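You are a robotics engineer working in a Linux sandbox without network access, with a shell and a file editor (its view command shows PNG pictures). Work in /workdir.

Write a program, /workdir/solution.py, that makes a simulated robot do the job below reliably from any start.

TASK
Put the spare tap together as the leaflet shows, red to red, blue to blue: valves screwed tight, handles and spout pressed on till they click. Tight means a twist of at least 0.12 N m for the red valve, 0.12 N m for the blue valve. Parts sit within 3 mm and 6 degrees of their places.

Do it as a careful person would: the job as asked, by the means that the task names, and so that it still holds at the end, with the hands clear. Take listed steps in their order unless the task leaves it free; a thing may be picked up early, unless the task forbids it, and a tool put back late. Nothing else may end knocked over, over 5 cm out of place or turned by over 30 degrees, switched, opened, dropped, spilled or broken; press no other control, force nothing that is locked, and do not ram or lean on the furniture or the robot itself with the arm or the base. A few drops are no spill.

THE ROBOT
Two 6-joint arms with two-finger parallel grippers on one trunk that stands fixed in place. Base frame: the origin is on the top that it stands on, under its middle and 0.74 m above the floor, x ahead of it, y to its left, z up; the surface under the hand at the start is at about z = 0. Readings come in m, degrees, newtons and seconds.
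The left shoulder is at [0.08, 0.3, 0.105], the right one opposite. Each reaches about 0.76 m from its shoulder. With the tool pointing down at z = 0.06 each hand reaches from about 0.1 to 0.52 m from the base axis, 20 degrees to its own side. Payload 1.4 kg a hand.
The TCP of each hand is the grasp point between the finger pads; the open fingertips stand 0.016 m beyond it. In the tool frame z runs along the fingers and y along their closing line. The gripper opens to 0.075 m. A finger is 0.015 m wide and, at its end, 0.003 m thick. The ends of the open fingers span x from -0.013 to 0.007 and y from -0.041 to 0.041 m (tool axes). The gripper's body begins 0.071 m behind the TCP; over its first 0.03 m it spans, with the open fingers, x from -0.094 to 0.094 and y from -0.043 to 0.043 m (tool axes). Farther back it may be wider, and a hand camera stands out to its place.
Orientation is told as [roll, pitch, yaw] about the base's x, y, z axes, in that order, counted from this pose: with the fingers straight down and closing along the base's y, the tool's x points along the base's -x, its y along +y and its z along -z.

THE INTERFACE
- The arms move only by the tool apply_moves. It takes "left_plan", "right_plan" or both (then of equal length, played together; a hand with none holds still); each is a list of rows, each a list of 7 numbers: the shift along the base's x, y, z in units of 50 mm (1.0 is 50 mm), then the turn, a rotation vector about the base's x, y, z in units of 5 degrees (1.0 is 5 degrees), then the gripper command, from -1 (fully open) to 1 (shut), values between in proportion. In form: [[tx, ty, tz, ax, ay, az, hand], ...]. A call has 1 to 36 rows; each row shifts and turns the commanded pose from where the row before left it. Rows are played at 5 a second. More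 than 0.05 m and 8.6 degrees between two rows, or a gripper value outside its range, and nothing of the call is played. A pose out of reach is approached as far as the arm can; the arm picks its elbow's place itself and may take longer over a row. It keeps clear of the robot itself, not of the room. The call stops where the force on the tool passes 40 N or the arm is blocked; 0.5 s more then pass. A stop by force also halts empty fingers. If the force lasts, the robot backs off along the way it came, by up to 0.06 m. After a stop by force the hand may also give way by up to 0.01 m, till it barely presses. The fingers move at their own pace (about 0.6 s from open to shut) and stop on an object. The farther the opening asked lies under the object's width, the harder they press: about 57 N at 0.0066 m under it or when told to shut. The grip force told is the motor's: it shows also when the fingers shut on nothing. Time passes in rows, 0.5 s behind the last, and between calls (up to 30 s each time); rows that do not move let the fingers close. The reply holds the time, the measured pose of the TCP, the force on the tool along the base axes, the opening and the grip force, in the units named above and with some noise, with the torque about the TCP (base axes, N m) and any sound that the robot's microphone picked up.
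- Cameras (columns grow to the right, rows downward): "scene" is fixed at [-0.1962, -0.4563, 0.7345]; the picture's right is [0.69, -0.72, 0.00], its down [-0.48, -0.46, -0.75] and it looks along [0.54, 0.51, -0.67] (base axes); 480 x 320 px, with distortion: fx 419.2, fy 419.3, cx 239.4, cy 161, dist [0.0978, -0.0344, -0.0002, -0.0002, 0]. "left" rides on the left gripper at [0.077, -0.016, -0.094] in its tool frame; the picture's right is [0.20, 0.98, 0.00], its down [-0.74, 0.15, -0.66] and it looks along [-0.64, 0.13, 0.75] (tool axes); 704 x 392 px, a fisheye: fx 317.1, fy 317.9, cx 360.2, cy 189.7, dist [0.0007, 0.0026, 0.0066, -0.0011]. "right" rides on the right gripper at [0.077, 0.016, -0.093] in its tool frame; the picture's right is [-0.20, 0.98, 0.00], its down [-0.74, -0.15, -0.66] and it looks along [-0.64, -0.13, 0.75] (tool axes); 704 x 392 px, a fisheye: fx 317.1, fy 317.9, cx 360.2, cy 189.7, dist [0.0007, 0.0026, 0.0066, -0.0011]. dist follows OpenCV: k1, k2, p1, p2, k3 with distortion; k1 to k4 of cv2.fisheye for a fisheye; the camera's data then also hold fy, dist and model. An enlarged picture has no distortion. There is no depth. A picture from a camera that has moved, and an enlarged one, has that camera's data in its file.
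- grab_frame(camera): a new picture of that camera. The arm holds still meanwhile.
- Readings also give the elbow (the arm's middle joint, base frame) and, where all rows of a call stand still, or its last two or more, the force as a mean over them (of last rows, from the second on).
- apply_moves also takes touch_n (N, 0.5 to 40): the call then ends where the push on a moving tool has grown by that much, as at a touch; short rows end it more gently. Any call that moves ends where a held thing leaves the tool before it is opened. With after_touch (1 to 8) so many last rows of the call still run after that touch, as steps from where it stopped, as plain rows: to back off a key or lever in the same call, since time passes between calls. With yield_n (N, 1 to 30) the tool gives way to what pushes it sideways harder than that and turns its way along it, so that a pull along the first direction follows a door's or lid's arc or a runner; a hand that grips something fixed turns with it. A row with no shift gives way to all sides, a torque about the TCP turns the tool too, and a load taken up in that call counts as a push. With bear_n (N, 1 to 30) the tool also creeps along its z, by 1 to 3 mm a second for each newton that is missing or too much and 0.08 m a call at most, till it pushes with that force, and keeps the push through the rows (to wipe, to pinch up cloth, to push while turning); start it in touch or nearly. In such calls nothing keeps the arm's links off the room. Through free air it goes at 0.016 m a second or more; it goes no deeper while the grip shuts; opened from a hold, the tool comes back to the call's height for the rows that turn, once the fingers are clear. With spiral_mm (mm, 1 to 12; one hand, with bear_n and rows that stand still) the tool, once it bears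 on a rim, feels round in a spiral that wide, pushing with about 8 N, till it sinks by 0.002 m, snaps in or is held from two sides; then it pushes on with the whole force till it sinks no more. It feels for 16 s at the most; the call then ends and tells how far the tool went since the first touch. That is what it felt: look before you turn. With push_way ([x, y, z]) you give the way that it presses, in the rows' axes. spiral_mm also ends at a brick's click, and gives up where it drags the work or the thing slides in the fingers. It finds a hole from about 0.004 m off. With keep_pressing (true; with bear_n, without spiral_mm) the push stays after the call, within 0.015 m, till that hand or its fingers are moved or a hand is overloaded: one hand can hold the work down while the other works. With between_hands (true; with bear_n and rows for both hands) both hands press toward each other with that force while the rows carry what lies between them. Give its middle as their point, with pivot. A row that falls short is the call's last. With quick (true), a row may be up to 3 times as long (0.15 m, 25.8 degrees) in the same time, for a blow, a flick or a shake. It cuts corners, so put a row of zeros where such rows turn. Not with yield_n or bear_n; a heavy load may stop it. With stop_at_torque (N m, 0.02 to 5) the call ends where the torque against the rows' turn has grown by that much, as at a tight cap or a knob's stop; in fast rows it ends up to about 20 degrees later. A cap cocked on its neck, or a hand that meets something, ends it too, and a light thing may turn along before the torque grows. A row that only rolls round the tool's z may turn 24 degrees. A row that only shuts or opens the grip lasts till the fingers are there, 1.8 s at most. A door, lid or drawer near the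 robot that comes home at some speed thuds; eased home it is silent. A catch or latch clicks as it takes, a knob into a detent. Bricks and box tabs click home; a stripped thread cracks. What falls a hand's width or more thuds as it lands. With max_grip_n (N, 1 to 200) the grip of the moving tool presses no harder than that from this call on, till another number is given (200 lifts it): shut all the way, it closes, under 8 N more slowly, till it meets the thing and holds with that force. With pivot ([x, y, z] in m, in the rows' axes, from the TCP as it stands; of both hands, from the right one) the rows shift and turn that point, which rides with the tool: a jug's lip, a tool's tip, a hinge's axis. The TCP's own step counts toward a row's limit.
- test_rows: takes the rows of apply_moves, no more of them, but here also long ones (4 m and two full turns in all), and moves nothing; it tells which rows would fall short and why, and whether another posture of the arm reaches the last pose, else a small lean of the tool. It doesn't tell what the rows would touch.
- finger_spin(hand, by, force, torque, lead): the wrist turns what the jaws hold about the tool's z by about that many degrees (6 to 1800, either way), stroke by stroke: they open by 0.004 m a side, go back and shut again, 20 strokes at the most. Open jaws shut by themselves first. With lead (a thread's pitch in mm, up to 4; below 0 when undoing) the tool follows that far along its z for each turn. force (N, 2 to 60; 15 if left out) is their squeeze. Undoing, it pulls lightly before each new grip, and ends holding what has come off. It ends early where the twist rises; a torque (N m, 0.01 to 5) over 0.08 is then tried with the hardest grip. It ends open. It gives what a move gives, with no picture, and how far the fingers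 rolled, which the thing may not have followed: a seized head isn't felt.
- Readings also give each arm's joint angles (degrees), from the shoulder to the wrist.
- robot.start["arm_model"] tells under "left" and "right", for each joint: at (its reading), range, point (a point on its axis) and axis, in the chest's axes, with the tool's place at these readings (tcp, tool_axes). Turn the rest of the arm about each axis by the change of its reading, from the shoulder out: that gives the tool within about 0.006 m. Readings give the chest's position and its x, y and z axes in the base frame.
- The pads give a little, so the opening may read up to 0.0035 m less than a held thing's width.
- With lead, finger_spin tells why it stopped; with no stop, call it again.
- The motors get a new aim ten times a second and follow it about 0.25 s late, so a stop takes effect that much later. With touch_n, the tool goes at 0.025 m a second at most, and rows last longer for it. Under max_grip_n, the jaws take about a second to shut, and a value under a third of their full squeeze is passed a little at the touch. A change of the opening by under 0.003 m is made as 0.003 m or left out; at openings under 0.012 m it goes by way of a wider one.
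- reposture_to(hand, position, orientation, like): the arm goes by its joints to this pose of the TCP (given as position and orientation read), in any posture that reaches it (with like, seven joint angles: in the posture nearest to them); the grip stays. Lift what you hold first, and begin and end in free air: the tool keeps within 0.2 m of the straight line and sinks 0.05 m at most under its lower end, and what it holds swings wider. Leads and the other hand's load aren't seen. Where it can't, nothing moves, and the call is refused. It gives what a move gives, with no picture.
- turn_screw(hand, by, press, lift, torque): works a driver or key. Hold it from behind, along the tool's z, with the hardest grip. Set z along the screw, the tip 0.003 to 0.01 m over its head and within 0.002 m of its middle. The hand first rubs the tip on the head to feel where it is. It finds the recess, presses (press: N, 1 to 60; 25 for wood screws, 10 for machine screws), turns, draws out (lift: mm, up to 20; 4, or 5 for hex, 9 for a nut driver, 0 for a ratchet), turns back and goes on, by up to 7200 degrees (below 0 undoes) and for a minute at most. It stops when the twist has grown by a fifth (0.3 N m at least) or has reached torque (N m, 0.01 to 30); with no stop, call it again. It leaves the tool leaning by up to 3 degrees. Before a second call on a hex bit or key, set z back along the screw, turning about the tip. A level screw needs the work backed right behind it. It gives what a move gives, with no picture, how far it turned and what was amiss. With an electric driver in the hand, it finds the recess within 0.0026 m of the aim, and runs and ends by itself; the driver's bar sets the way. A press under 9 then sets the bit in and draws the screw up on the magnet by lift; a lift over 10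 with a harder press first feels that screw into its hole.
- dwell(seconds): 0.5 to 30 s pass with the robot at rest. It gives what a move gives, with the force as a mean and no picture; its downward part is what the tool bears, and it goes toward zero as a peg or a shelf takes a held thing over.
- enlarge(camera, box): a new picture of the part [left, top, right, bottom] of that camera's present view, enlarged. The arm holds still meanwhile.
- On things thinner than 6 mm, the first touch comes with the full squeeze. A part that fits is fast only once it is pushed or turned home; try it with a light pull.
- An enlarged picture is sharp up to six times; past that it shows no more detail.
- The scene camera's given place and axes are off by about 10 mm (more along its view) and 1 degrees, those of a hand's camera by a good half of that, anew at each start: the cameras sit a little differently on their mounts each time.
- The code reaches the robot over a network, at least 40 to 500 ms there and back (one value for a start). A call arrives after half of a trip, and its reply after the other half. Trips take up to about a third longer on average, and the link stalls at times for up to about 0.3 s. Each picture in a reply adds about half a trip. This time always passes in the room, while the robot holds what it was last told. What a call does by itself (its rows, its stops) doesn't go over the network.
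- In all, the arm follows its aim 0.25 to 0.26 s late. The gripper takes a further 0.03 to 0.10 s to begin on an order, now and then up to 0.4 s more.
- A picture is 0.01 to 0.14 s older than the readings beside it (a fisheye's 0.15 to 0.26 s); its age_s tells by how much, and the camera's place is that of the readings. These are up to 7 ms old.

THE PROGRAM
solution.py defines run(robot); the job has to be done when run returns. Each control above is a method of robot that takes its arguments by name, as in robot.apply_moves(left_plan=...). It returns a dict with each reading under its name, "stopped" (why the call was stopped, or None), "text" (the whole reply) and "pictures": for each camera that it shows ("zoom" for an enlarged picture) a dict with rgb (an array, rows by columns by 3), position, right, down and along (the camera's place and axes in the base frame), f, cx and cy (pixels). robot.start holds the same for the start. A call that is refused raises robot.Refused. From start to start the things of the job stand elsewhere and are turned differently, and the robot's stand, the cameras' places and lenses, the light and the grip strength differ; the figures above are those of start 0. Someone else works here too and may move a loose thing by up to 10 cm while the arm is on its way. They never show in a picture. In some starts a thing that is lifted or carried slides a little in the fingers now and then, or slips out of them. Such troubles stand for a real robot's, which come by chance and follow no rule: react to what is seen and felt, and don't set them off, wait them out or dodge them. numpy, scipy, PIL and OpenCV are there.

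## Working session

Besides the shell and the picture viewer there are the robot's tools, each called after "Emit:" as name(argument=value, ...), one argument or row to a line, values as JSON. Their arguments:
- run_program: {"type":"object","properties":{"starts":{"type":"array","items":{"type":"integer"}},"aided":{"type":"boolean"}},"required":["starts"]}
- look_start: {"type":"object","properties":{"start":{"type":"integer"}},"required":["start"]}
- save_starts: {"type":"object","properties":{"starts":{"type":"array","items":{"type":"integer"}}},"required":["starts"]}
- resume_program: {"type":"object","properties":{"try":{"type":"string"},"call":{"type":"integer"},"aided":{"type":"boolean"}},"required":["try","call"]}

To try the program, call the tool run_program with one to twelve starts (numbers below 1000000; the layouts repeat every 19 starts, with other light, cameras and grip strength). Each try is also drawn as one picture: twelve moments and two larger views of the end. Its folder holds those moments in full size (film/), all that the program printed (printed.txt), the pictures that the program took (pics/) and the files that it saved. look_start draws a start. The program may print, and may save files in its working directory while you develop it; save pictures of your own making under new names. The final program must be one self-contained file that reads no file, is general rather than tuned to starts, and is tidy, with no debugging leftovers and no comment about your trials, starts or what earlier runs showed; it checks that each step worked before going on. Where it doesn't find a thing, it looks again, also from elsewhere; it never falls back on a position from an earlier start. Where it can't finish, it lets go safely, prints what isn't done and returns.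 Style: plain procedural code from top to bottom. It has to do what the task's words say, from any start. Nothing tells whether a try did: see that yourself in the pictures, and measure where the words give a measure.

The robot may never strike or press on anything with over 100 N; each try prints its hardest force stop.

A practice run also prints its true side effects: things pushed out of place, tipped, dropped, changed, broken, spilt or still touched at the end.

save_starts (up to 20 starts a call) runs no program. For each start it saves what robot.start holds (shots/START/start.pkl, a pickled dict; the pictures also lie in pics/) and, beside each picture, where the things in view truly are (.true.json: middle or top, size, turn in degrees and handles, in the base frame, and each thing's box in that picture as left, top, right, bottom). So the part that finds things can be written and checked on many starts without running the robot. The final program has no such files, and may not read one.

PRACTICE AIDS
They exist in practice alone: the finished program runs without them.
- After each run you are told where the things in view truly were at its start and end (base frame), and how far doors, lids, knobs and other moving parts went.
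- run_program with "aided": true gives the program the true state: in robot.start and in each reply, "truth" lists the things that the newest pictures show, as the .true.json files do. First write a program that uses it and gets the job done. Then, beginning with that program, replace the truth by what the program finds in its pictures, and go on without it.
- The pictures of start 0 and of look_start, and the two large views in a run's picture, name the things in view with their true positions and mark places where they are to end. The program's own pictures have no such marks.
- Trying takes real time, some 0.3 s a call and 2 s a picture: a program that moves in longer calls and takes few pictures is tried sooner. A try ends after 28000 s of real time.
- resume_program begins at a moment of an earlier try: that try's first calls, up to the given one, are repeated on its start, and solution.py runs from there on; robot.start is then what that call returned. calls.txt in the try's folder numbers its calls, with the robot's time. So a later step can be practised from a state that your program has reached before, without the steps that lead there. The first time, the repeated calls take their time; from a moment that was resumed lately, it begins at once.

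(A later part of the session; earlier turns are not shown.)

```bash
cd /workdir; cat src/i_steps.py
```

```text
# ---------------------------------------------------------------- measuring a part

COLOURED = {"valve": np.vstack([r * about(2, np.arange(0, 360, 20) * DEG)[..., 0] + [0, 0, z]
                                for r, z in ((0.0093, 0.0033), (0.005, 0), (0.0065, 0.0373))]),
            "handle": 0.004 * about(2, np.arange(0, 360, 30) * DEG)[..., 0] + [0, 0, 0.026]}


def has_its_colour(cam, name, T):
    """False where the coloured places of a part are in sight and have another colour, or where wood shows in place of its chrome."""
    kind = kind_of(name)
    covered = model_mask(cam, KINDS[kind]["model"], T, 0) & ~cam["hidden"]
    if kind != "valve" and (is_wood(cam) & covered).sum() > 0.5 * covered.sum():
        return False
    if kind not in COLOURED:
        return True
    X = COLOURED[kind][in_sight(KINDS[kind]["model"], COLOURED[kind], apply(inv(T), cam["T"][:3, 3]))]
    uv = project(cam, apply(T, X))
    uv = uv[shows(cam, uv)]
    return len(uv) < 5 or sample(tint(cam, name.split()[0]), uv).mean() > 0.25


def match(job, cam, name, T, axes, spread, reach, rolls=(0,)):
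    """The pose of a part that is near T in a picture, and the share of its edges that were found."""
    model, view = KINDS[kind_of(name)]["model"], screened(job, cam, name)
    sight = unit(axes[:3, 3] - cam["T"][:3, 3])
    tries = []
    for depths in ((0, -4, 4), (-2, 2, -7, 7)):
        tries += [refit(view, model, T @ flat(0, 0, turn * DEG), axes, spread, reach, sight * depth * MM) for turn in rolls for depth in depths]
        fitted, quality, _ = max(tries, key=lambda found: found[1])
        if quality > 0.5 or quality < 0.2:
            break
    show(view, model, fitted, quality, T, axes)
    return fitted, quality * (name == job["arms"][cam["hand"]]["load"] or has_its_colour(cam, name, fitted))


SURE = 0.33


def measure(job, cam, name, T, axes, spread, reach, sure=SURE):
    """The pose of a part that is near T, from a picture and an enlargement of it, or None if it isn't there."""
    kind = kind_of(name)
    fitted, quality = match(job, cam, name, T, axes, spread, reach, KINDS[kind]["rolls"])
    if quality < sure:
        return None
    zoom = look_closer(job, cam, KINDS[kind]["model"], fitted)
    sight = unit(middle_of(name, fitted) - cam["T"][:3, 3])
    deeper = (middle_of(name, fitted) - middle_of(name, T)) @ sight
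    starts = [fitted] + [shifted(fitted, -deeper * sight)] * int(abs(deeper) > 0.005)
    fitted, quality = max((match(job, zoom, name, start, start @ inv(T) @ axes, np.array(spread) * 0.6, 16) for start in starts),
                          key=lambda found: found[1])
    return spun_as(kind, fitted, T) if quality > sure else None


def spun_as(kind, fitted, T):
    """A fitted pose; that of a round part is spun about its axis as T is."""
    return frame(fitted[:3, 3], swing(T[:3, 2], fitted[:3, 2]) @ T[:3, :3]) if kind in ("valve", "shroud") else fitted


LEEWAY = {"valve": (3, 4, 4, 8, 4, 12), "shroud": (4, 4, 3, 1, 1, 8), "handle": (4, 4, 3, 1, 1, 8), "spout": (4, 4, 3, 1.5, 1.5, 8)}


def measuring_axes(name, T):
    return T @ MIDDLES["valve"] if kind_of(name) == "valve" else frame(middle_of(name, T))


def measure_loose(job, cam, name, T, unsure=1.0):
    """Notes where a part is if it is near T, and tells whether it is."""
    T = measure(job, cam, name, T, measuring_axes(name, T), np.array(LEEWAY[kind_of(name)]) * unsure, 24, 0.4 if name == "spout" else SURE)
    if T is not None:
        sight = middle_of(name, T) - cam["T"][:3, 3]
        too_deep = max(-0.002 - lowest_point("spout", T), 0) if name == "spout" else 0
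        job["parts"][name] = shifted(T, too_deep * sight / sight[2])
    return T is not None


def swung(job, cam, tool, held):
    """A held spout may have swung about the fingers' closing line: gives the pose that agrees best with a picture."""
    pads, tried = frame([0, 0, 0.005]), []
    for angle in (0, -12, 12, -24, 24, -36, 36):
        T = tool @ pads @ frame(R=about(1, angle * DEG)) @ inv(pads) @ held
        tried.append((match(job, cam, "spout", T, T, (4, 4, 4, 3, 3, 3), 20)[1] - 0.04 * (angle != 0), T))
        if tried[-1][0] > 0.46:
            break
    return max(tried, key=lambda pair: pair[0])[1]


def sees_held(job, arm, cam):
    """Notes how a hand holds its load, and tells whether the picture shows that."""
    name = arm["load"]
    if arm["gap"] < 0.003:
        raise Trouble(f"the {name} has slipped from the fingers")
    T = swung(job, cam, cam["tool"], arm["held"]) if name == "spout" else cam["tool"] @ arm["held"]
    y, z = cam["tool"][:3, 1], T[:3, 2]
    x = unit(np.cross(y, z)) if abs(y @ z) < 0.7 else T[:3, 0]
    axes = frame(cam["tool"][:3, 3], np.c_[x, np.cross(z, x), z])
    if kind_of(name) == "handle":
        T = frame(T[:3, 3], axes[:3, :3] @ about(2, -45 * DEG))
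    T = measure(job, cam, name, T, axes, (4, 1.5, 4, 2, 8, 12), 24)
    if T is not None:
        arm["held"] = inv(cam["tool"]) @ T
    return T is not None


def measure_held(job, arm, cam):
    if not sees_held(job, arm, cam):
        raise Unsure(f"the {arm['load']} sits awry in the fingers")


# ---------------------------------------------------------------- keeping track of the parts

SURVEY = ((8, -14, 96, 84, -42, -77), (-5, -14, 90, 72, 45, 105), (22, -30, 100, 80, 35, 110), (-20, -35, 98, 82, 35, 108),
          (-88, -37, 94, 82, 12, 111), PARKED)


def survey(job):
    """Lifts both hands, looks the table over, and finds the tap and everything round it."""
    arms, cams = job["arms"].values(), []
    starts = {arm["hand"]: forward(arm["hand"], arm["q"]) for arm in arms}
    lifted = {hand: np.array([raised(T, 0.02), frame(T[:3, 3] * [1, 1, 0] + [-0.01, 0, 0.27], about(1, -33 * DEG) @ DOWN)])
              for hand, T in starts.items()}
    play(job, {hand: inverse(hand, T) for hand, T in lifted.items()})
    for posture in SURVEY:
        reply = play(job, {arm["hand"]: between(arm["q"], mirrored(arm["hand"], posture), 2 * DEG)[1:] for arm in arms}, rest=1)
        if reply["stopped"]:
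            raise Trouble(f"the arms were stopped while looking round: {reply['stopped']}")
        cams += [look(job, arm) for arm in arms]
    for arm in arms:
        arm["mount"] = camera_mount(arm["hand"], [{**cam, "T": arm["mount"], "hidden": cam["blind"]} for cam in cams if cam["hand"] == arm["hand"]])
    find_tap(job, [aim_camera(job, cam) for cam in cams])
    job["things"]["leaflet"] = find_leaflet(cams)
    for cam in cams:
        mark_taken(job, cam)
    note_holder(job, cams)
    quality, kit = find_board(job, cams, FILTER_BLOCK)
    if quality > 0.5:
        job["things"]["kit"] = flat(*kit[:2, 3], wrap(yaw_of(kit), np.pi))
    for kind in FINDERS:
        for found in agreed(job, cams, kind):
            names = [f"{colour} {kind}" for colour in COLOURS if found["colour"] in (colour, None)]
            names = [name for name in names if name not in job["parts"]]
            if names:
                job["parts"][names[0]] = found["T"]


def look_round(job, postures):
    """Pictures of both hands' cameras from those of some postures high over the table for which there is room."""
    cams = []
    for hand, posture in product(HANDS, postures):
        arm, q = make_way(job, hand), mirrored(hand, posture)
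        if clearance(arm, q, hand_balls(hand, OPEN), obstacles(job, hand)) > 0.02:
            arm["opening"] = OPEN
            travel(job, arm, q)
            cams.append(look(job, arm))
    return cams


def note_holder(job, cams):
    """Finds the holder anew, and the spout in it."""
    before = job["things"].pop("holder", None)
    holder = find_holder(job, cams, before)
    if holder is not None and "spout" not in job["on_tap"]:
        spout, quality = find_spout(cams, holder)
        if quality > 0.58 or "spout" not in job["parts"] or sticks_in(before, job["parts"]["spout"]) and "spout" not in job["fallen"]:
            job["parts"]["spout"] = spout
            holder = min(flipped(holder), key=lambda T: apart(T @ SPOUT_HOLE, spout))
    if holder is not None or before is not None:
        job["things"]["holder"] = before if holder is None else holder


def leads(job, cams, name):
    """Poses at which the pictures suggest that a part may be, the likeliest first."""
    kind = kind_of(name)
    if kind == "spout":
        note_holder(job, cams)
        poses = raised(seat(job["tap"], name), 0.002) @ turns(10)
        views = [screened(job, cam, name) for cam in cams if shows(cam, project(cam, apply(poses[0], SPOUT_LINE[:3]))).all()]
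        in_socket, quality = spout_among(views, poses, 8)
        dbg("in socket?", quality)
        return [in_socket] * int(quality > 0.45) + ([job["parts"][name]] if name in job["parts"] else [])
    others = [T for other, T in job["parts"].items() if other != name and kind_of(other) == kind]
    return [found["T"] for found in agreed(job, cams, kind)
            if found["colour"] in (name.split()[0], None) and all(apart(found["T"], T) > 0.025 for T in others)][:3]


def plainly_in_view(job, cam, name, model, T):
    return apart(cam["T"], T) < 0.35 and len(edges_in(screened(job, cam, name), model, T)[0]) > 0.8 * len(
        edges_in({**cam, "hidden": np.zeros_like(cam["hidden"])}, model, T)[0]) and in_view(cam, model, T) > 0.6


def check_neighbours(job, cam, but):
    """Follows the holder and the other loose parts in a picture, which may have been moved."""
    holder = job["things"].get("holder")
    if holder is not None and plainly_in_view(job, cam, "holder", HOLDER, holder):
        T, quality, _ = refit(screened(job, cam, "holder"), HOLDER, holder, holder, (6, 6, 3, 1, 1, 3), 20)
        show(screened(job, cam, "holder"), HOLDER, T, quality, holder, holder)
        if quality < 0.45:
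            note_holder(job, [cam])
        else:
            job["things"]["holder"] = on_table(T) if stands(T) else T
    for name, T in list(job["parts"].items()):
        kind = kind_of(name)
        if name != but and name not in job["on_tap"] and plainly_in_view(job, cam, name, KINDS[kind]["model"], T):
            for lead in last_seen_or_leads(job, cam, name):
                fitted, quality = match(job, cam, name, lead, measuring_axes(name, lead), LEEWAY[kind], 16)
                if quality > SURE:
                    job["parts"][name] = shifted(lead, ((fitted - lead) @ MIDDLES[kind])[:3, 3] * [1, 1, 0]) if kind != "spout" else fitted
                    break


def last_seen_or_leads(job, cam, name):
    if name in job["parts"]:
        yield job["parts"][name]
    yield from leads(job, [cam], name)


def hover(job, name, point, unlike=()):
    """A picture of a part at a point from close by, taken by the hand that sees it better."""
    distance = 0.28 if name == "spout" else 0.2 - 0.02 * (point[2] > 0.06)
    views = {hand: viewpoint(job["arms"][hand], point, distance, obstacles(job, hand), unlike) for hand in HANDS}
    hand = max(HANDS, key=lambda hand: views[hand][1])
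    if views[hand][1] < -4:
        raise Trouble("no camera gets near enough")
    arm = make_way(job, hand)
    arm["opening"] = OPEN
    travel(job, arm, views[hand][0])
    cam = look(job, arm)
    sight_tap(job, cam)
    return cam


def unexplained_edges(job, cam, name):
    """The picture with all known things but one part hidden, except for the boards' tops, and its pixels that lie on an edge."""
    solids = screened(job, cam, name)["screen"]
    boxes = [solid for solid in solids if solid["kind"] == "box"]
    known = model_mask(cam, boxes, np.eye(4), 6)
    for solid in boxes:
        known &= ~hull_mask(cam, apply(solid["T"], (solid["half"] - [0.005, 0.005, 0]) * list(product((-1, 1), (-1, 1), [1]))))
    known |= cam["hidden"] | cam["taken"] | model_mask(cam, [solid for solid in solids if solid["kind"] != "box"], np.eye(4), 5)
    F = cv2.GaussianBlur(cam["features"], (0, 0), 0.8)
    return {**cam, "hidden": known}, np.hypot(norm(cv2.Sobel(F, -1, 1, 0), axis=2), norm(cv2.Sobel(F, -1, 0, 1), axis=2)) > 0.36


def busy_places(job, cams, name):
    """Points on the table round which the pictures show many edges that no known thing accounts for, the busiest first."""
    cell, radius, busy, seen = 0.002, KINDS[kind_of(name)]["radius"], 0, 0
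    for cam in cams:
        view, edges = unexplained_edges(job, cam, name)
        (on_edge, X), (in_picture, _) = (from_above(view, image, 0.014, cell) for image in (edges, np.ones(edges.shape)))
        busy, seen = busy + on_edge, seen + in_picture
    share = cv2.blur(busy / np.maximum(seen, 1), (5, 5))
    share, places = cv2.GaussianBlur(share * (share > 0.4), (0, 0), 0.55 * radius / cell), []
    while share.max() > 0.04:
        places.append(X[np.unravel_index(share.argmax(), share.shape)])
        share[norm(X - places[-1], axis=-1) < 1.5 * radius] = 0
    blocks = scenery(job, name)
    return [p for p in places if room_to(blocks, p[None] + 0.02 * UP, 0.0) > 0]


def resting_guesses(job, cam, name, point):
    """For each way in which a small part can rest near a point, the poses that agree best with a picture."""
    kind, view = kind_of(name), screened(job, cam, name)
    radius = KINDS[kind]["radius"]
    reach = int(0.8 * radius * cam["f"][0] / norm(point - cam["T"][:3, 3]))
    levels = (0, 0.023) if room_to(fixtures(job), point[None], 0.0) < radius / 2 else (0,)
    for (tilt, spin), level in product(KINDS[kind]["rests"], levels):
        rest, tried = raised(resting(kind, tilt, spin), level), []
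        height = middle_of(name, rest)[2]
        for yaw in np.arange(0, 360, 10) * DEG:
            T = flat(*on_level(cam, project(cam, point), height)[:2], yaw) @ rest
            score, slid = slide(view, KINDS[kind]["model"], T, reach)
            tried.append((score, shifted(T, on_level(cam, project(cam, middle_of(name, slid)), height) - middle_of(name, T))))
        yield from (T for _, T in sorted(tried, key=lambda pair: -pair[0])[:3])


def spout_guesses(cams, point):
    """A fallen spout may lean on things anyhow: breeds poses whose middle line runs along bundles of edges and ends in brass."""
    line = np.vstack([np.linspace([0, 0, -0.018], [0, 0, 0.07], 9), SPOUT_LINE[1:]]) - MIDDLES["spout"][:3, 3]
    ways, spigot = unit(np.gradient(line, axis=0)), np.where(np.arange(len(line)) < 2, 1, -1)
    fields = [cv2.GaussianBlur(np.dstack([edge_field(cam, 1.0), tint(cam, "brass")]), (0, 0), 4) for cam in cams]

    def fitness(poses):
        score = 0
        for cam, field in zip(cams, fields):
            uv, n = with_normals(cam, poses, line, ways)
            xx, xy, brass = np.moveaxis(sample(field, uv), -1, 0)
            agreement = xx * (n[..., 0] ** 2 - n[..., 1] ** 2) + xy * 2 * n[..., 0] * n[..., 1] + brass * spigot
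            score += np.where(shows(cam, uv), agreement, 0.15).mean(1)
        return score

    for tilt, spin in KINDS["spout"]["rests"]:
        poses = frame(point, about(2, CHANCE.random(12000) * 2 * np.pi) @ resting("spout", tilt, spin)[:3, :3])
        yield from breed(poses, line, (0.006, 0.04), fitness) @ inv(MIDDLES["spout"])
< truncated lines 295-503 >
...held"]), 0.0015)
    if tips:
        job["fallen"].add(name)
    else:
        press(job, arm, 2, int(height_over(arm, pose) / 0.003) + 7)
    if spigot and height_over(arm, pose) > 0.012:
        press(job, arm, 4, 10, spiral_mm=6)
    dbg("put down", untwist(inv(pose) @ tool_of(arm) @ arm["held"]) * SC)
    let_go(job, arm, pose)


def turn_in_hole(job, arm, pose):
    """Turns the held spout, which stands in its holder or socket, till it points as a pose does."""
    sees_held(job, arm, look(job, arm))
    spout = tool_of(arm) @ arm["held"]
    angles = np.linspace(0, wrap(yaw_of(pose) - yaw_of(spout)), 30)
    follow(job, arm, flat(*spout[:2, 3], angles) @ inv(flat(*spout[:2, 3])) @ tool_of(arm), 0.5, 2)


# ---------------------------------------------------------------- putting a part on the tap

def tap_in(job, cam):
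    """The tap as this picture shows it or, where too little of it shows, as the earlier ones did."""
    tap = sight_tap(job, cam)
    return job["tap"] if tap is None else tap


def sight_place(job, arm, place, helper=None):
    """Measures the held part, and gives its place on the tap as the hand's camera sees it; a helper may look at a spout from aside."""
    cam = look(job, arm)
    tap = tap_in(job, cam)
    if helper is not None and arm["gap"] > 0.003:
        from_camera, aside = inv(cam["T"]) @ tap, look(job, helper)
        sighted = tap_in(job, aside)
        tap = aim_camera(job, cam)["T"] @ from_camera
        aside["T"] = tap @ inv(sighted) @ aside["T"]
        T = swung(job, aside, cam["tool"], arm["held"])
        starts = T, match(job, aside, "spout", T, T, (3, 3, 3, 2, 2, 2), 16)[0]
        views = [screened(job, view, "spout") for view in (cam, aside, {**look_closer(job, aside, SPOUT, starts[1]), "T": aside["T"]})]
        T, quality, _ = max((fit(views, SPOUT, T, [0.003] * 3 + [2 * DEG] * 3, (7, 5, 3.5, 2.5, 1.5, 1.1)) for T in starts), key=lambda found: found[1])
        show(views[2], SPOUT, T, quality, cam["tool"] @ arm["held"], cam["tool"] @ arm["held"])
        show(views[0], SPOUT, T, quality, cam["tool"] @ arm["held"], cam["tool"] @ arm["held"])
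        if quality > 0.4:
            arm["held"] = inv(cam["tool"]) @ T
            return tap @ place
    measure_held(job, arm, cam)
    return tap @ place


def line_up(job, arm, place, height, helper=None):
    """Brings the held part to a height over its place on the tap, and gives that place as the hand's camera sees it.

    The joints' play makes small steps overshoot, so the later ones are cut short."""
    for step in range(6):
        seen = sight_place(job, arm, place, helper)
        miss = untwist(inv(raised(seen, height)) @ tool_of(arm) @ arm["held"])
        dbg("miss", miss * SC)
        if norm(miss[:2]) < 0.0009 and abs(miss[2]) < 0.002 and norm(miss[3:]) < 2 * DEG:
            return seen
        if norm(miss[:2]) > 0.003 and miss[2] < 0.004:
            settle_at(job, arm, raised(seen, height + 0.006) @ inv(arm["held"]), 0.002)
        if step > 1 and norm(miss[:2]) < 0.0035 and norm(miss[3:]) < 2.5 * DEG:
            shift_load(job, arm, 0.65 * (raised(seen, height) - tool_of(arm) @ arm["held"])[:3, 3])
        else:
            settle_load(job, arm, raised(seen, height))
    if norm(miss[:2]) > 0.0035 or norm(miss[3:]) > 4 * DEG:
        raise Unsure(f"the {arm['load']} can't be lined up with its place")
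    return seen


def height_over(arm, place):
    dbg("   at", untwist(inv(place) @ tool_of(arm) @ arm["held"]) * SC)
    return (tool_of(arm) @ arm["held"] - place)[2, 3]


def press_home(job, arm):
    """Pushes straight down harder and harder till the held part is heard to click home, then eases off."""
    pushed = 0
    while arm["load"] not in job["clicked"] and pushed < 40 and arm["force"][2] < 27:
        if bear_down(job, arm, 3)["stopped"]:
            return
        pushed += 3
        dbg("   push", pushed, arm["force"])
    bear_down(job, arm, min(5 - pushed, 0))
    dbg("   eased", arm["force"])


def onlooker(job, arm, point):
    """The other arm, brought to where its camera sees a point under the held part from aside; None where it has no room."""
    helper, name = job["arms"][other_hand(arm["hand"])], arm["load"]
    lowered = raised(tool_of(arm) @ arm["held"], -KINDS[kind_of(name)]["way_in"])
    blocks = obstacles(job, helper["hand"], None, arm["q"]) + part_blocks(kind_of(name), lowered)
    views = [viewpoint(helper, point, distance, blocks, tilts=(30, 40, 50, 60, 70)) for distance in (0.24, 0.3, 0.37)]
    q, merit = max(views, key=lambda view: view[1])
    dbg("onlooker", [round(view[1], 2) for view in views])
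    if merit < -4:
        return None
    helper["opening"] = OPEN
    travel(job, helper, q)
    return helper


def goes_into_socket(job, arm, place):
    """Lets a spout that is held by the fingertips down in small steps, and tells whether it has gone into its socket.

    Held so, its spigot is out of the hand's own view, so the other hand looks on."""
    helper = onlooker(job, arm, (job["tap"] @ place)[:3, 3] + 0.02 * UP)
    seen = line_up(job, arm, place, 0.0275, helper)
    mark(job, "lined_lying", hand=arm["hand"], seen=seen, place=place)
    for _ in range(8):
        shift_load(job, arm, [*(seen - tool_of(arm) @ arm["held"])[:2, 3], -0.002])
        dbg("   step", untwist(inv(seen) @ tool_of(arm) @ arm["held"]) * SC)
    for options in ({}, {"spiral_mm": 3}):
        press(job, arm, 4, 10, **options)
        off = inv(sight_place(job, arm, place, helper)) @ tool_of(arm) @ arm["held"]
        dbg("socket", untwist(off) * SC)
        if off[2, 3] < 0.011 and norm(off[:2, 3]) < 0.005:
            return True
    return False


def sinks(job, arm, place):
    """Lets the held part down onto its place, feeling for the way in if need be, and tells whether it has gone in."""
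    name = arm["load"]
    for mouth in KINDS[kind_of(name)]["mouths"]:
        seen = line_up(job, arm, place, mouth + 0.0035)
    mark(job, "lined_" + name.replace(" ", "_"), hand=arm["hand"], seen=seen, place=place)
    rim = mouth - 0.005
    press(job, arm, 4, 16)
    if height_over(arm, seen) > rim:
        press(job, arm, 8, 10, spiral_mm=4)
    if arm["gap"] < 0.003:
        raise Trouble(f"the {name} has slipped from the fingers")
    return height_over(arm, seen) < rim


def finish_seating(job, arm, place):
    name = arm["load"]
    if kind_of(name) in ("handle", "spout"):
        cam = look(job, arm)
        seen = tap_in(job, cam) @ place
        sees_held(job, arm, cam)
        T = tool_of(arm) @ arm["held"]
        dbg("   sunk", untwist(inv(seen) @ T) * SC)
        square = frame(T[:3, 3], seen[:3, :3]) if name == "spout" else T @ flat(0, 0, -yaw_of(inv(seen) @ T))
        glide(job, arm, square @ inv(arm["held"]), 0.3, 2)
        press_home(job, arm)
    job["on_tap"].add(name)
    let_go(job, arm, raised(job["tap"] @ place, THREAD * (kind_of(name) == "valve")))


def put_on(job, arm):
    name = arm["load"]
    kind, way_in = kind_of(name), KINDS[kind_of(name)]["way_in"] + 0.004
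    job["clicked"].discard(name)
    for attempt in range(3):
        seats = seats_for(job, name, attempt > 0 or arm["held"][2, 2] > -0.82)
        score = seat_ease(arm, kind, as_held(arm), seats, obstacles(job, arm["hand"], name))[:, 0]
        pose = handiest(arm, seats, score - turn_to_go(job, name, seats))
        place = inv(job["tap"]) @ pose
        travel(job, make_way(job, arm["hand"]), motor_posture(arm, raised(pose, way_in) @ inv(arm["held"])))
        mark(job, "over_" + name.replace(" ", "_"), hand=arm["hand"], place=place)
        try:
            if name == "spout" and len(seats) > 1:
                if goes_into_socket(job, arm, place):
                    return let_go(job, arm, raised(job["tap"] @ place, 0.003))
            elif sinks(job, arm, place):
                return finish_seating(job, arm, place)
        except Unsure as trouble:
            print(f"{name}: {trouble}")
        shift_load(job, arm, UP * (way_in - height_over(arm, job["tap"] @ place)))
    raise Trouble(f"the {name} doesn't go onto its place")


def off_its_seat(job, cam, name):
    """How far a part on the tap is from its seat: shift and turn in the seat's axes."""
    tap, seats = tap_in(job, cam), seat(job["tap"], name) @ KINDS[kind_of(name)]["seat_turns"]
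    place = tap @ inv(job["tap"]) @ min(seats, key=lambda T: abs(yaw_of(inv(T) @ job["parts"][name])))
    for height in (0, 0.008):
        T = measure(job, cam, name, raised(place, height), raised(place, height), (2, 2, 4, 2, 2, 12), 12)
        if T is not None:
            dbg("seat", name, untwist(inv(place) @ T) * SC)
            job["parts"][name] = job["tap"] @ inv(tap) @ T
            return untwist(inv(place) @ T)
    job["on_tap"].discard(name)
    raise Trouble(f"the {name} isn't on the tap")


TIGHT = 0.35


def screw_tight(job, name):
    """Turns a valve down stroke by stroke with a light grip, then with a hard one till the wrist bears the twist."""
    plan = plan_strokes(job, name)
    dbg({k: v for k, v in plan.items() if k != "tool"}, plan["tool"][:3, 2])
    arm = make_way(job, plan["hand"])
    tap, left, twist_borne = job["tap"], THREAD, 0.0

    def tool(turn, height):
        return seat(tap, name) @ flat(0, 0, -np.asarray(turn), height) @ plan["tool"]

    def turned():
        return wrap(-yaw_of(inv(seat(tap, name)) @ tool_of(arm) @ inv(plan["tool"])) - 1.0) + 1.0

    def roll(to, sink, pace, **options):
        return follow(job, arm, tool(np.linspace(turned(), to, 40), np.linspace(left, left - sink, 40)), pace, **options)

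    set_opening(job, arm, 0.05)
    travel(job, arm, motor_posture(arm, tool(0, left) @ frame(plan["way"])))
    for _ in range(2):
        cam = look(job, arm)
        tap = tap_in(job, cam)
        settle_at(job, arm, tool(0, left), 0.001)
    for _ in range(int(1.7 * THREAD / PITCH * 2 * np.pi / plan["span"])):
        set_opening(job, arm, 0.0, max_grip_n=18)
        if not 0.018 < arm["gap"] < 0.03:
            break
        reply = roll(plan["span"], 0.001, 1.0, stop_at_torque=0.12)
        left = max(left - PITCH * turned() / (2 * np.pi), 0)
        dbg("stroke", arm["gap"], round(turned() / DEG), round(left / MM, 1), arm["force"])
        if reply["stopped"]:
            set_opening(job, arm, 0.0, max_grip_n=200)
            while twist_borne < TIGHT and turned() < plan["span"] + SPARE_TURN - 5 * DEG:
                twist_borne = roll(turned() + 3 * DEG, 0, 0.5, rest=2)[arm["hand"] + "_torque"][2]
                dbg("twist", twist_borne, arm["gap"], round(turned() / DEG), arm["force"])
        set_opening(job, arm, 0.04)
        roll(0, 0, 1.0)
        if twist_borne >= TIGHT:
            break
        settle_at(job, arm, tool(0, left), 0.0015)
    set_opening(job, arm, 0.05)
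    glide(job, arm, tool(0, THREAD) @ frame(plan["way"]), 0.3, 2)
    off = off_its_seat(job, look(job, arm), name)
    job["parts"][name] = seat(job["tap"], name)
    if twist_borne < TIGHT or off[2] > 0.0025:
        raise Trouble(f"the {name} isn't tight yet")


def sits_right(job, name):
    kind = kind_of(name)
    cam = hover(job, name, middle_of(name, job["parts"][name]))
    off = off_its_seat(job, cam, name)
    down = abs(off[2]) < 0.003 if kind == "shroud" else name in job["clicked"] and abs(off[2]) < 0.007
    return down and np.abs(off[:2]).max() < 0.005 and np.abs(off[3:]).max() < 4.5 * DEG


# ---------------------------------------------------------------- the job

def note_slip(job, arm):
    """A part that has left the fingers is looked for under the hand: on its seat, or on the table."""
    name, arm["load"] = arm["load"], None
    T, place = tool_of(arm) @ arm["held"], seat(job["tap"], name)
    if norm((T - place)[:2, 3]) < 0.02:
        job["parts"][name] = flat(*place[:2, 3], yaw_of(T), place[2, 3] + 0.005)
    else:
        job["parts"][name] = shifted(job["parts"][name], (T - job["parts"][name])[:3, 3] * [1, 1, 0])
    job["fallen"].add(name)


def free_hands(job):
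    """After trouble: puts down what a hand still holds, and opens the fingers."""
    for arm in job["arms"].values():
        if arm["load"] is not None and arm["gap"] < 0.003:
            note_slip(job, arm)
        if arm["load"] is not None:
            name = make_way(job, arm["hand"])["load"]
            spots, costs = releases(kind_of(name), job["parts"][name], free_spots(job, name))
            score = pick_ease(arm, as_held(arm), spots, obstacles(job, arm["hand"], name), -0.006)[:, 0]
            put_down(job, arm, handiest(arm, spots, score - np.minimum(costs, 2.5)))


def bring(job, name):
    """Brings a part onto the tap, by way of other spots if it has to."""
    for _ in range(6):
        locate(job, name)
        T, kind = job["parts"][name], kind_of(name)
        if kind == "valve" and in_place(job, name):
            return job["on_tap"].add(name)
        job["doubts"].append((name, T))
        plan = plan_transfer(job, name)
        only_turned = loose_in_socket(job, name) or name == "spout" and stands(T) and not plan["to_seat"]
        dbg(name, {k: v for k, v in plan.items() if np.ndim(v) == 0}, plan["tool"][2, :3], plan["end"][:3, 3])
        arm = grip(job, name, plan)
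        job["doubts"].clear()
        if only_turned:
            turn_in_hole(job, arm, plan["end"])
            if plan["to_seat"]:
                return finish_seating(job, arm, inv(job["tap"]) @ plan["end"])
            let_go(job, arm, tool_of(arm) @ arm["held"])
            continue
        if props_holder(job, name):
            slide_out(job, arm)
        if name == "spout" and stands(T) and T[2, 3] < 0.05:
            draw_out(job, arm)
            lift(job, arm, 0.0)
        else:
            lift(job, arm, KINDS[kind]["way_in"] if stands(T) and T[2, 3] > 0.05 else LIFT)
        if plan["to_seat"]:
            put_on(job, arm)
        else:
            put_down(job, arm, plan["end"])
        if name in job["on_tap"]:
            return
    raise Trouble(f"no spot suits the {name}")


def fit_part(job, name):
    """Tries till a part is on the tap as it should be, and tells whether it is."""
    job["at_work"], tries_left = name, 12
    while tries_left > 0:
        tries_left -= 1
        try:
            free_hands(job)
            if name not in job["on_tap"]:
                bring(job, name)
            mark(job, "on_" + name.replace(" ", "_"))
            if kind_of(name) == "valve":
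                screw_tight(job, name)
                return True
            if sits_right(job, name):
                return True
            job["on_tap"].discard(name)
            print(f"{name}: it doesn't sit right yet")
        except Trouble as trouble:
            tries_left -= 4 * isinstance(trouble, Lost)
            print(f"{name}: {trouble}")
    return False


ORDER = [f"{colour} {kind}" for kind in ("valve", "shroud", "handle") for colour in COLOURS] + ["spout"]
```

```bash
cd /workdir; sed -n 293,505p src/i_steps.py; cat src/j_run.py
```

```text
        poses = frame(point, about(2, CHANCE.random(12000) * 2 * np.pi) @ resting("spout", tilt, spin)[:3, :3])
        yield from breed(poses, line, (0.006, 0.04), fitness) @ inv(MIDDLES["spout"])


def trust(job, name, T):
    """A sighting counts the less, the oftener the part couldn't be taken when it seemed to lie like that."""
    return 0.87 ** sum(other == name and norm(middle_of(name, T) - middle_of(name, pose)) < 0.025 and T[:3, 2] @ pose[:3, 2] > 0.9
                       for other, pose in job["doubts"])


def likeliest(job, cams, zooms, name, guesses):
    """Fits a part to pictures from each of these poses; gives the best fit's quality and pose."""
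    kind, found = kind_of(name), []
    views, zooms = ([screened(job, cam, name) for cam in some_cams] for some_cams in (cams, zooms))
    for T in guesses:
        axes, tilt = frame(middle_of(name, T)), (8 if kind == "spout" else 3) * DEG
        model = placed(KINDS[kind]["model"], inv(axes) @ T)
        fitted = fit(views, model, axes, [0.006] * 3 + [tilt, tilt, 8 * DEG], (7, 5, 3.5, 2.5))[0]
        quality = np.mean([fit([zoom], model, fitted, [0.002] * 3 + [DEG] * 3, (7, 5, 3.5, 2.5, 1.5))[1] for zoom in zooms])
        T = spun_as(kind, fitted @ inv(axes) @ T, T)
        found.append((quality * trust(job, name, T) * all(has_its_colour(cam, name, T) for cam in cams), T))
    quality, T = max(found, key=lambda pair: pair[0])
    show(zooms[0], KINDS[kind]["model"], T, quality, T, T)
    dbg("likeliest", name, np.round(sorted(q for q, _ in found)[::-1][:12], 2), middle_of(name, T) / MM, T[2, :3])
    return quality, T


def recognise(job, cam, name, point, hunches):
    """How surely a part lies anyhow near a point, and its pose, from this picture and one from another side."""
    kind = kind_of(name)
    round_about = [box((0, 0, 0), [0.9 * KINDS[kind]["radius"] / MM] * 3)], frame(point)
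    zoom = look_closer(job, cam, *round_about)
    second = hover(job, name, point, [cam["T"][:3, 3]])
    cams, zooms = [aim_camera(job, cam), second], [aim_camera(job, zoom), look_closer(job, second, *round_about)]
    guesses = spout_guesses(cams, point) if kind == "spout" else (T for cam in cams for T in resting_guesses(job, cam, name, point))
    quality, T = likeliest(job, cams, zooms, name, hunches + list(guesses))
    return quality, raised(T, -lowest_point(kind, T)) if lowest_point(kind, T) < 0.003 else T


def search_near(job, cam, name, point):
    """How surely a part is near a point, as it was last seen or in any other way, and its pose."""
    kind = kind_of(name)
    near = 0.04 + KINDS[kind]["radius"]
    hunches = [T for T in last_seen_or_leads(job, cam, name) if norm(middle_of(name, T) - point) < near]
    if hunches and name not in job["fallen"] and not props_holder(job, name):
        best = max(hunches, key=lambda T: match(job, cam, name, T, measuring_axes(name, T), LEEWAY[kind], 24, KINDS[kind]["rolls"])[1])
        if measure_loose(job, cam, name, best, 1.5):
            return 0.65 * trust(job, name, job["parts"][name]), job["parts"][name]
    centres = [middle_of(name, T) for T in hunches if T[2, 3] > 0.05 or props_holder(job, name)] + busy_places(job, [cam], name)
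    centres = sorted(centres, key=lambda p: norm(p - point))[:1] + [middle_of(name, T) for T in hunches[1:]]
    centres = [p for p in centres if norm(p - point) < near]
    return recognise(job, cam, name, centres[0], hunches) if centres else (0.0, None)


def locate(job, name):
    """Finds a part from close by: where it was last seen, near there, or wherever a new survey shows something.

    The more places have been searched, the less clear the best sighting so far has to be."""
    def likely_places(cams, count):
        for p in [middle_of(name, T) for T in leads(job, cams, name)] + busy_places(job, cams, name)[:count]:
            if all(norm((p - other)[:2]) > 0.025 for other in searched + places):
                places.append(p)

    places = [middle_of(name, job["parts"][name])] if name in job["parts"] else []
    searched, rounds, best = [], [SURVEY, OUTSKIRTS], (0.0, None)
    for _ in range(16):
        while rounds and not places:
            likely_places(look_round(job, rounds.pop(0)), 5)
        if not places:
            break
        searched.append(places.pop(0))
        try:
            cam = hover(job, name, searched[-1])
            best = max(best, search_near(job, cam, name, searched[-1]), key=lambda sighting: sighting[0])
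            if best[0] > max(0.46 - 0.025 * len(searched), 0.34):
                job["parts"][name] = best[1]
                job["fallen"].discard(name)
                return check_neighbours(job, aim_camera(job, cam), name)
            likely_places([cam], 2 * (len(searched) < 3))
        except Trouble as trouble:
            searched.pop()
            print(f"{name}: {trouble}")
    raise Lost(f"the {name} is nowhere to be seen")


OUTSKIRTS = ((-57, -9, 80, 62, 17, 115), (-110, -40, 112, 82, 45, 90))


# ---------------------------------------------------------------- taking a part and putting it down

def grip(job, name, plan):
    """Comes up to a part, looking at it on the way, and shuts the fingers on it."""
    arm = make_way(job, plan["hand"])
    grasp = inv(job["parts"][name]) @ plan["start"] @ plan["tool"]
    stand_off = backed(job["parts"][name] @ grasp, STAND_OFF)
    arm["failed"].append(job["parts"][name] @ grasp)
    set_opening(job, arm, plan["opening"])
    travel(job, arm, motor_posture(arm, stand_off))
    try:
        for distance in (0.018, 0.0):
            if not measure_loose(job, look(job, arm), name, job["parts"][name]):
                raise Trouble(f"the {name} isn't where it was")
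            settle_at(job, arm, backed(job["parts"][name] @ grasp, distance))
        set_opening(job, arm, 0.0, max_grip_n=200)
        dbg("gap", arm["gap"], plan["width"], arm["force"])
        if abs(arm["gap"] - plan["width"]) > min(0.0065, plan["width"] / 2):
            raise Trouble(f"the fingers missed the {name}")
    except Trouble:
        set_opening(job, arm, plan["opening"])
        glide(job, arm, stand_off, rest=2)
        raise
    arm.update(load=name, held=inv(plan["tool"]), failed=[])
    return arm


def lift(job, arm, height):
    glide(job, arm, raised(tool_of(arm), height), 0.3, 2)
    measure_held(job, arm, look(job, arm))


def holder_rise(job, cam, hole, height):
    """How far the holder has come up with the spout, which is lifted out of its hole by that height."""
    view, body = screened(job, cam, "holder"), frame([0.07, 0, -0.027])
    fits = [refit(view, HOLDER, T @ body, T, (3, 3, 3, 2, 2, 5), 12)
            for T in (hole @ frame([0, 0, rise], about(1, rise / 0.17)) for rise in np.linspace(0, height, 4))]
    dbg("holder rise", [(round(f[1], 2), round((f[0] @ inv(body))[2, 3] / MM - 27)) for f in fits])
    rises = [((T @ inv(body))[2, 3] - 0.027, quality) for T, quality, _ in fits]
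    return max(rises, key=lambda pair: pair[1] + 0.08 * (pair[0] < 0.008))[0]


def draw_out(job, arm):
    """Eases the spout out of its hole, leaning toward the holder's far end: else the holder jams on the spigot and comes along."""
    measure_held(job, arm, look(job, arm))
    spout = tool_of(arm) @ arm["held"]
    along = np.arctan2(*(job["things"]["holder"] - spout)[1::-1, 3])
    hole = flat(*apply(spout, [0, 0, -0.008])[:2], along, 0.027)
    upright = frame([0, 0, 0.008]) @ inv(hole) @ flat(*hole[:2, 3], yaw_of(spout), spout[2, 3]) @ inv(arm["held"])
    height = 0.0
    for sideways in (0, 2, -2, 3.5, -3.5, 0):
        leaning_tool = hole @ frame([0, 0, -0.008], about(0, sideways * DEG) @ about(1, 2.5 * DEG)) @ upright
        rise = 0.0
        while rise < 0.008:
            if height > 0.03:
                return
            for step in np.arange(0, 0.0181, 0.003):
                glide(job, arm, raised(leaning_tool, height + step), 0.2, 2)
            height += step
            rise = holder_rise(job, look(job, arm), hole, height)
        height = max(height - rise, 0)
        glide(job, arm, raised(leaning_tool, height), 0.2, 2)
    let_go(job, arm, spout)
    raise Trouble("the spout sticks in its holder")


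def follow_holder(job, cam, guesses):
    """Notes the pose of the toppled holder, which is near one of these."""
    view = screened(job, cam, "holder")
    fits = [refit(view, HOLDER, T, T @ SPOUT_HOLE, (2, 4, 4, 2, 4, 1), 12) for T in guesses]
    T, quality, _ = max(fits, key=lambda found: found[1])
    show(view, HOLDER, T, quality, guesses[0], guesses[0] @ SPOUT_HOLE)
    job["things"]["holder"] = T if quality > 0.4 else guesses[0]
    return job["things"]["holder"]


def slide_out(job, arm):
    """Frees the spout from a holder that stands on end and leans on it: stands that up straight, then eases the spigot out level.

    The spigot goes up and down a little on its way, so that the holder keeps finding its feet."""
    cam = look(job, arm)
    measure_held(job, arm, cam)
    holder, tool = follow_holder(job, cam, [job["things"]["holder"]]), tool_of(arm)
    spout = tool @ arm["held"]
    foot = flat(*apply(holder, [-0.1, 0, 0.027])[:2], np.arctan2(holder[1, 2], holder[0, 2]))

    def tipped(angle):
        return foot @ frame(R=about(1, angle)) @ inv(foot)

    straight = tipped(np.arcsin(holder[2, 2])) @ holder
    righted = tipped(np.linspace(0, np.arcsin(spout[2, 2]) + 1 * DEG, 20)) @ tool
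    dbg("slide", holder[2, 2] / DEG, spout[2, 2] / DEG, untwist(inv(holder @ SPOUT_HOLE) @ spout) * SC, (righted[-1] @ arm["held"])[2, 3] / MM)
    follow(job, arm, righted, 0.05, 2)
    pulled = 0.0
    for _ in range(8):
        settle_at(job, arm, shifted(righted[-1], pulled * foot[:3, 0]))
        cam = look(job, arm)
        measure_held(job, arm, cam)
        holder = follow_holder(job, cam, [shifted(tipped(lean * DEG) @ straight, drag * foot[:3, 0]) for lean in (0, 5) for drag in (0, pulled / 2)])
        out = apply(inv(holder @ SPOUT_HOLE), (tool_of(arm) @ arm["held"])[:3, 3])
        dbg("   out", pulled / MM, out / MM, "lean", holder[2, 2] / DEG, "drag", (inv(foot) @ holder)[0, 3] / MM)
        if out[2] > 0.029:
            return
        for k in range(4):
            pulled += 0.0015
            glide(job, arm, shifted(righted[-1], pulled * foot[:3, 0] + UP * 0.0012 * (-1) ** k), 0.1, 1)
    raise Trouble("the spout sticks in its holder")


def let_go(job, arm, pose):
    job["parts"][arm["load"]], arm["load"] = pose, None
    set_opening(job, arm, arm["gap"] + 0.016)
    glide(job, arm, backed(tool_of(arm), 0.035), 0.3, 2)


def put_down(job, arm, pose):
    """Sets the held part down, or lets it go just over the table where it is to tip onto its feet."""
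    name = arm["load"]
    spigot = 0.023 * (name == "spout" and stands(pose))
    tips = "releases" in KINDS[kind_of(name)] and (pose[2, 2] < 0.99 or pose[2, 3] > 0.005)
    travel(job, arm, motor_posture(arm, raised(pose, 0.035) @ inv(arm["held"])))
    if sees_held(job, arm, look(job, arm)) or tips:
        settle_at(job, arm, raised(pose, 0.001 if tips else spigot + 0.007) @ inv(arm["held"]), 0.0015)
    if tips:
        job["fallen"].add(name)


def clear_hands(job):
    """Lets go of everything and takes both hands out of the way."""
    for step in [free_hands] + [lambda job, hand=hand: make_way(job, hand) for hand in HANDS]:
        try:
            step(job)
        except Trouble as trouble:
            print(trouble)


def run(robot):
    job, to_do = new_job(robot), list(ORDER)
    try:
        survey(job)
    except Trouble as trouble:
        print(f"nothing is done: {trouble}")
        return
    while to_do and fit_part(job, to_do[0]):
        to_do.pop(0)
    clear_hands(job)
    print("not done: " + ", ".join(to_do) if to_do else "the tap is put together")
```

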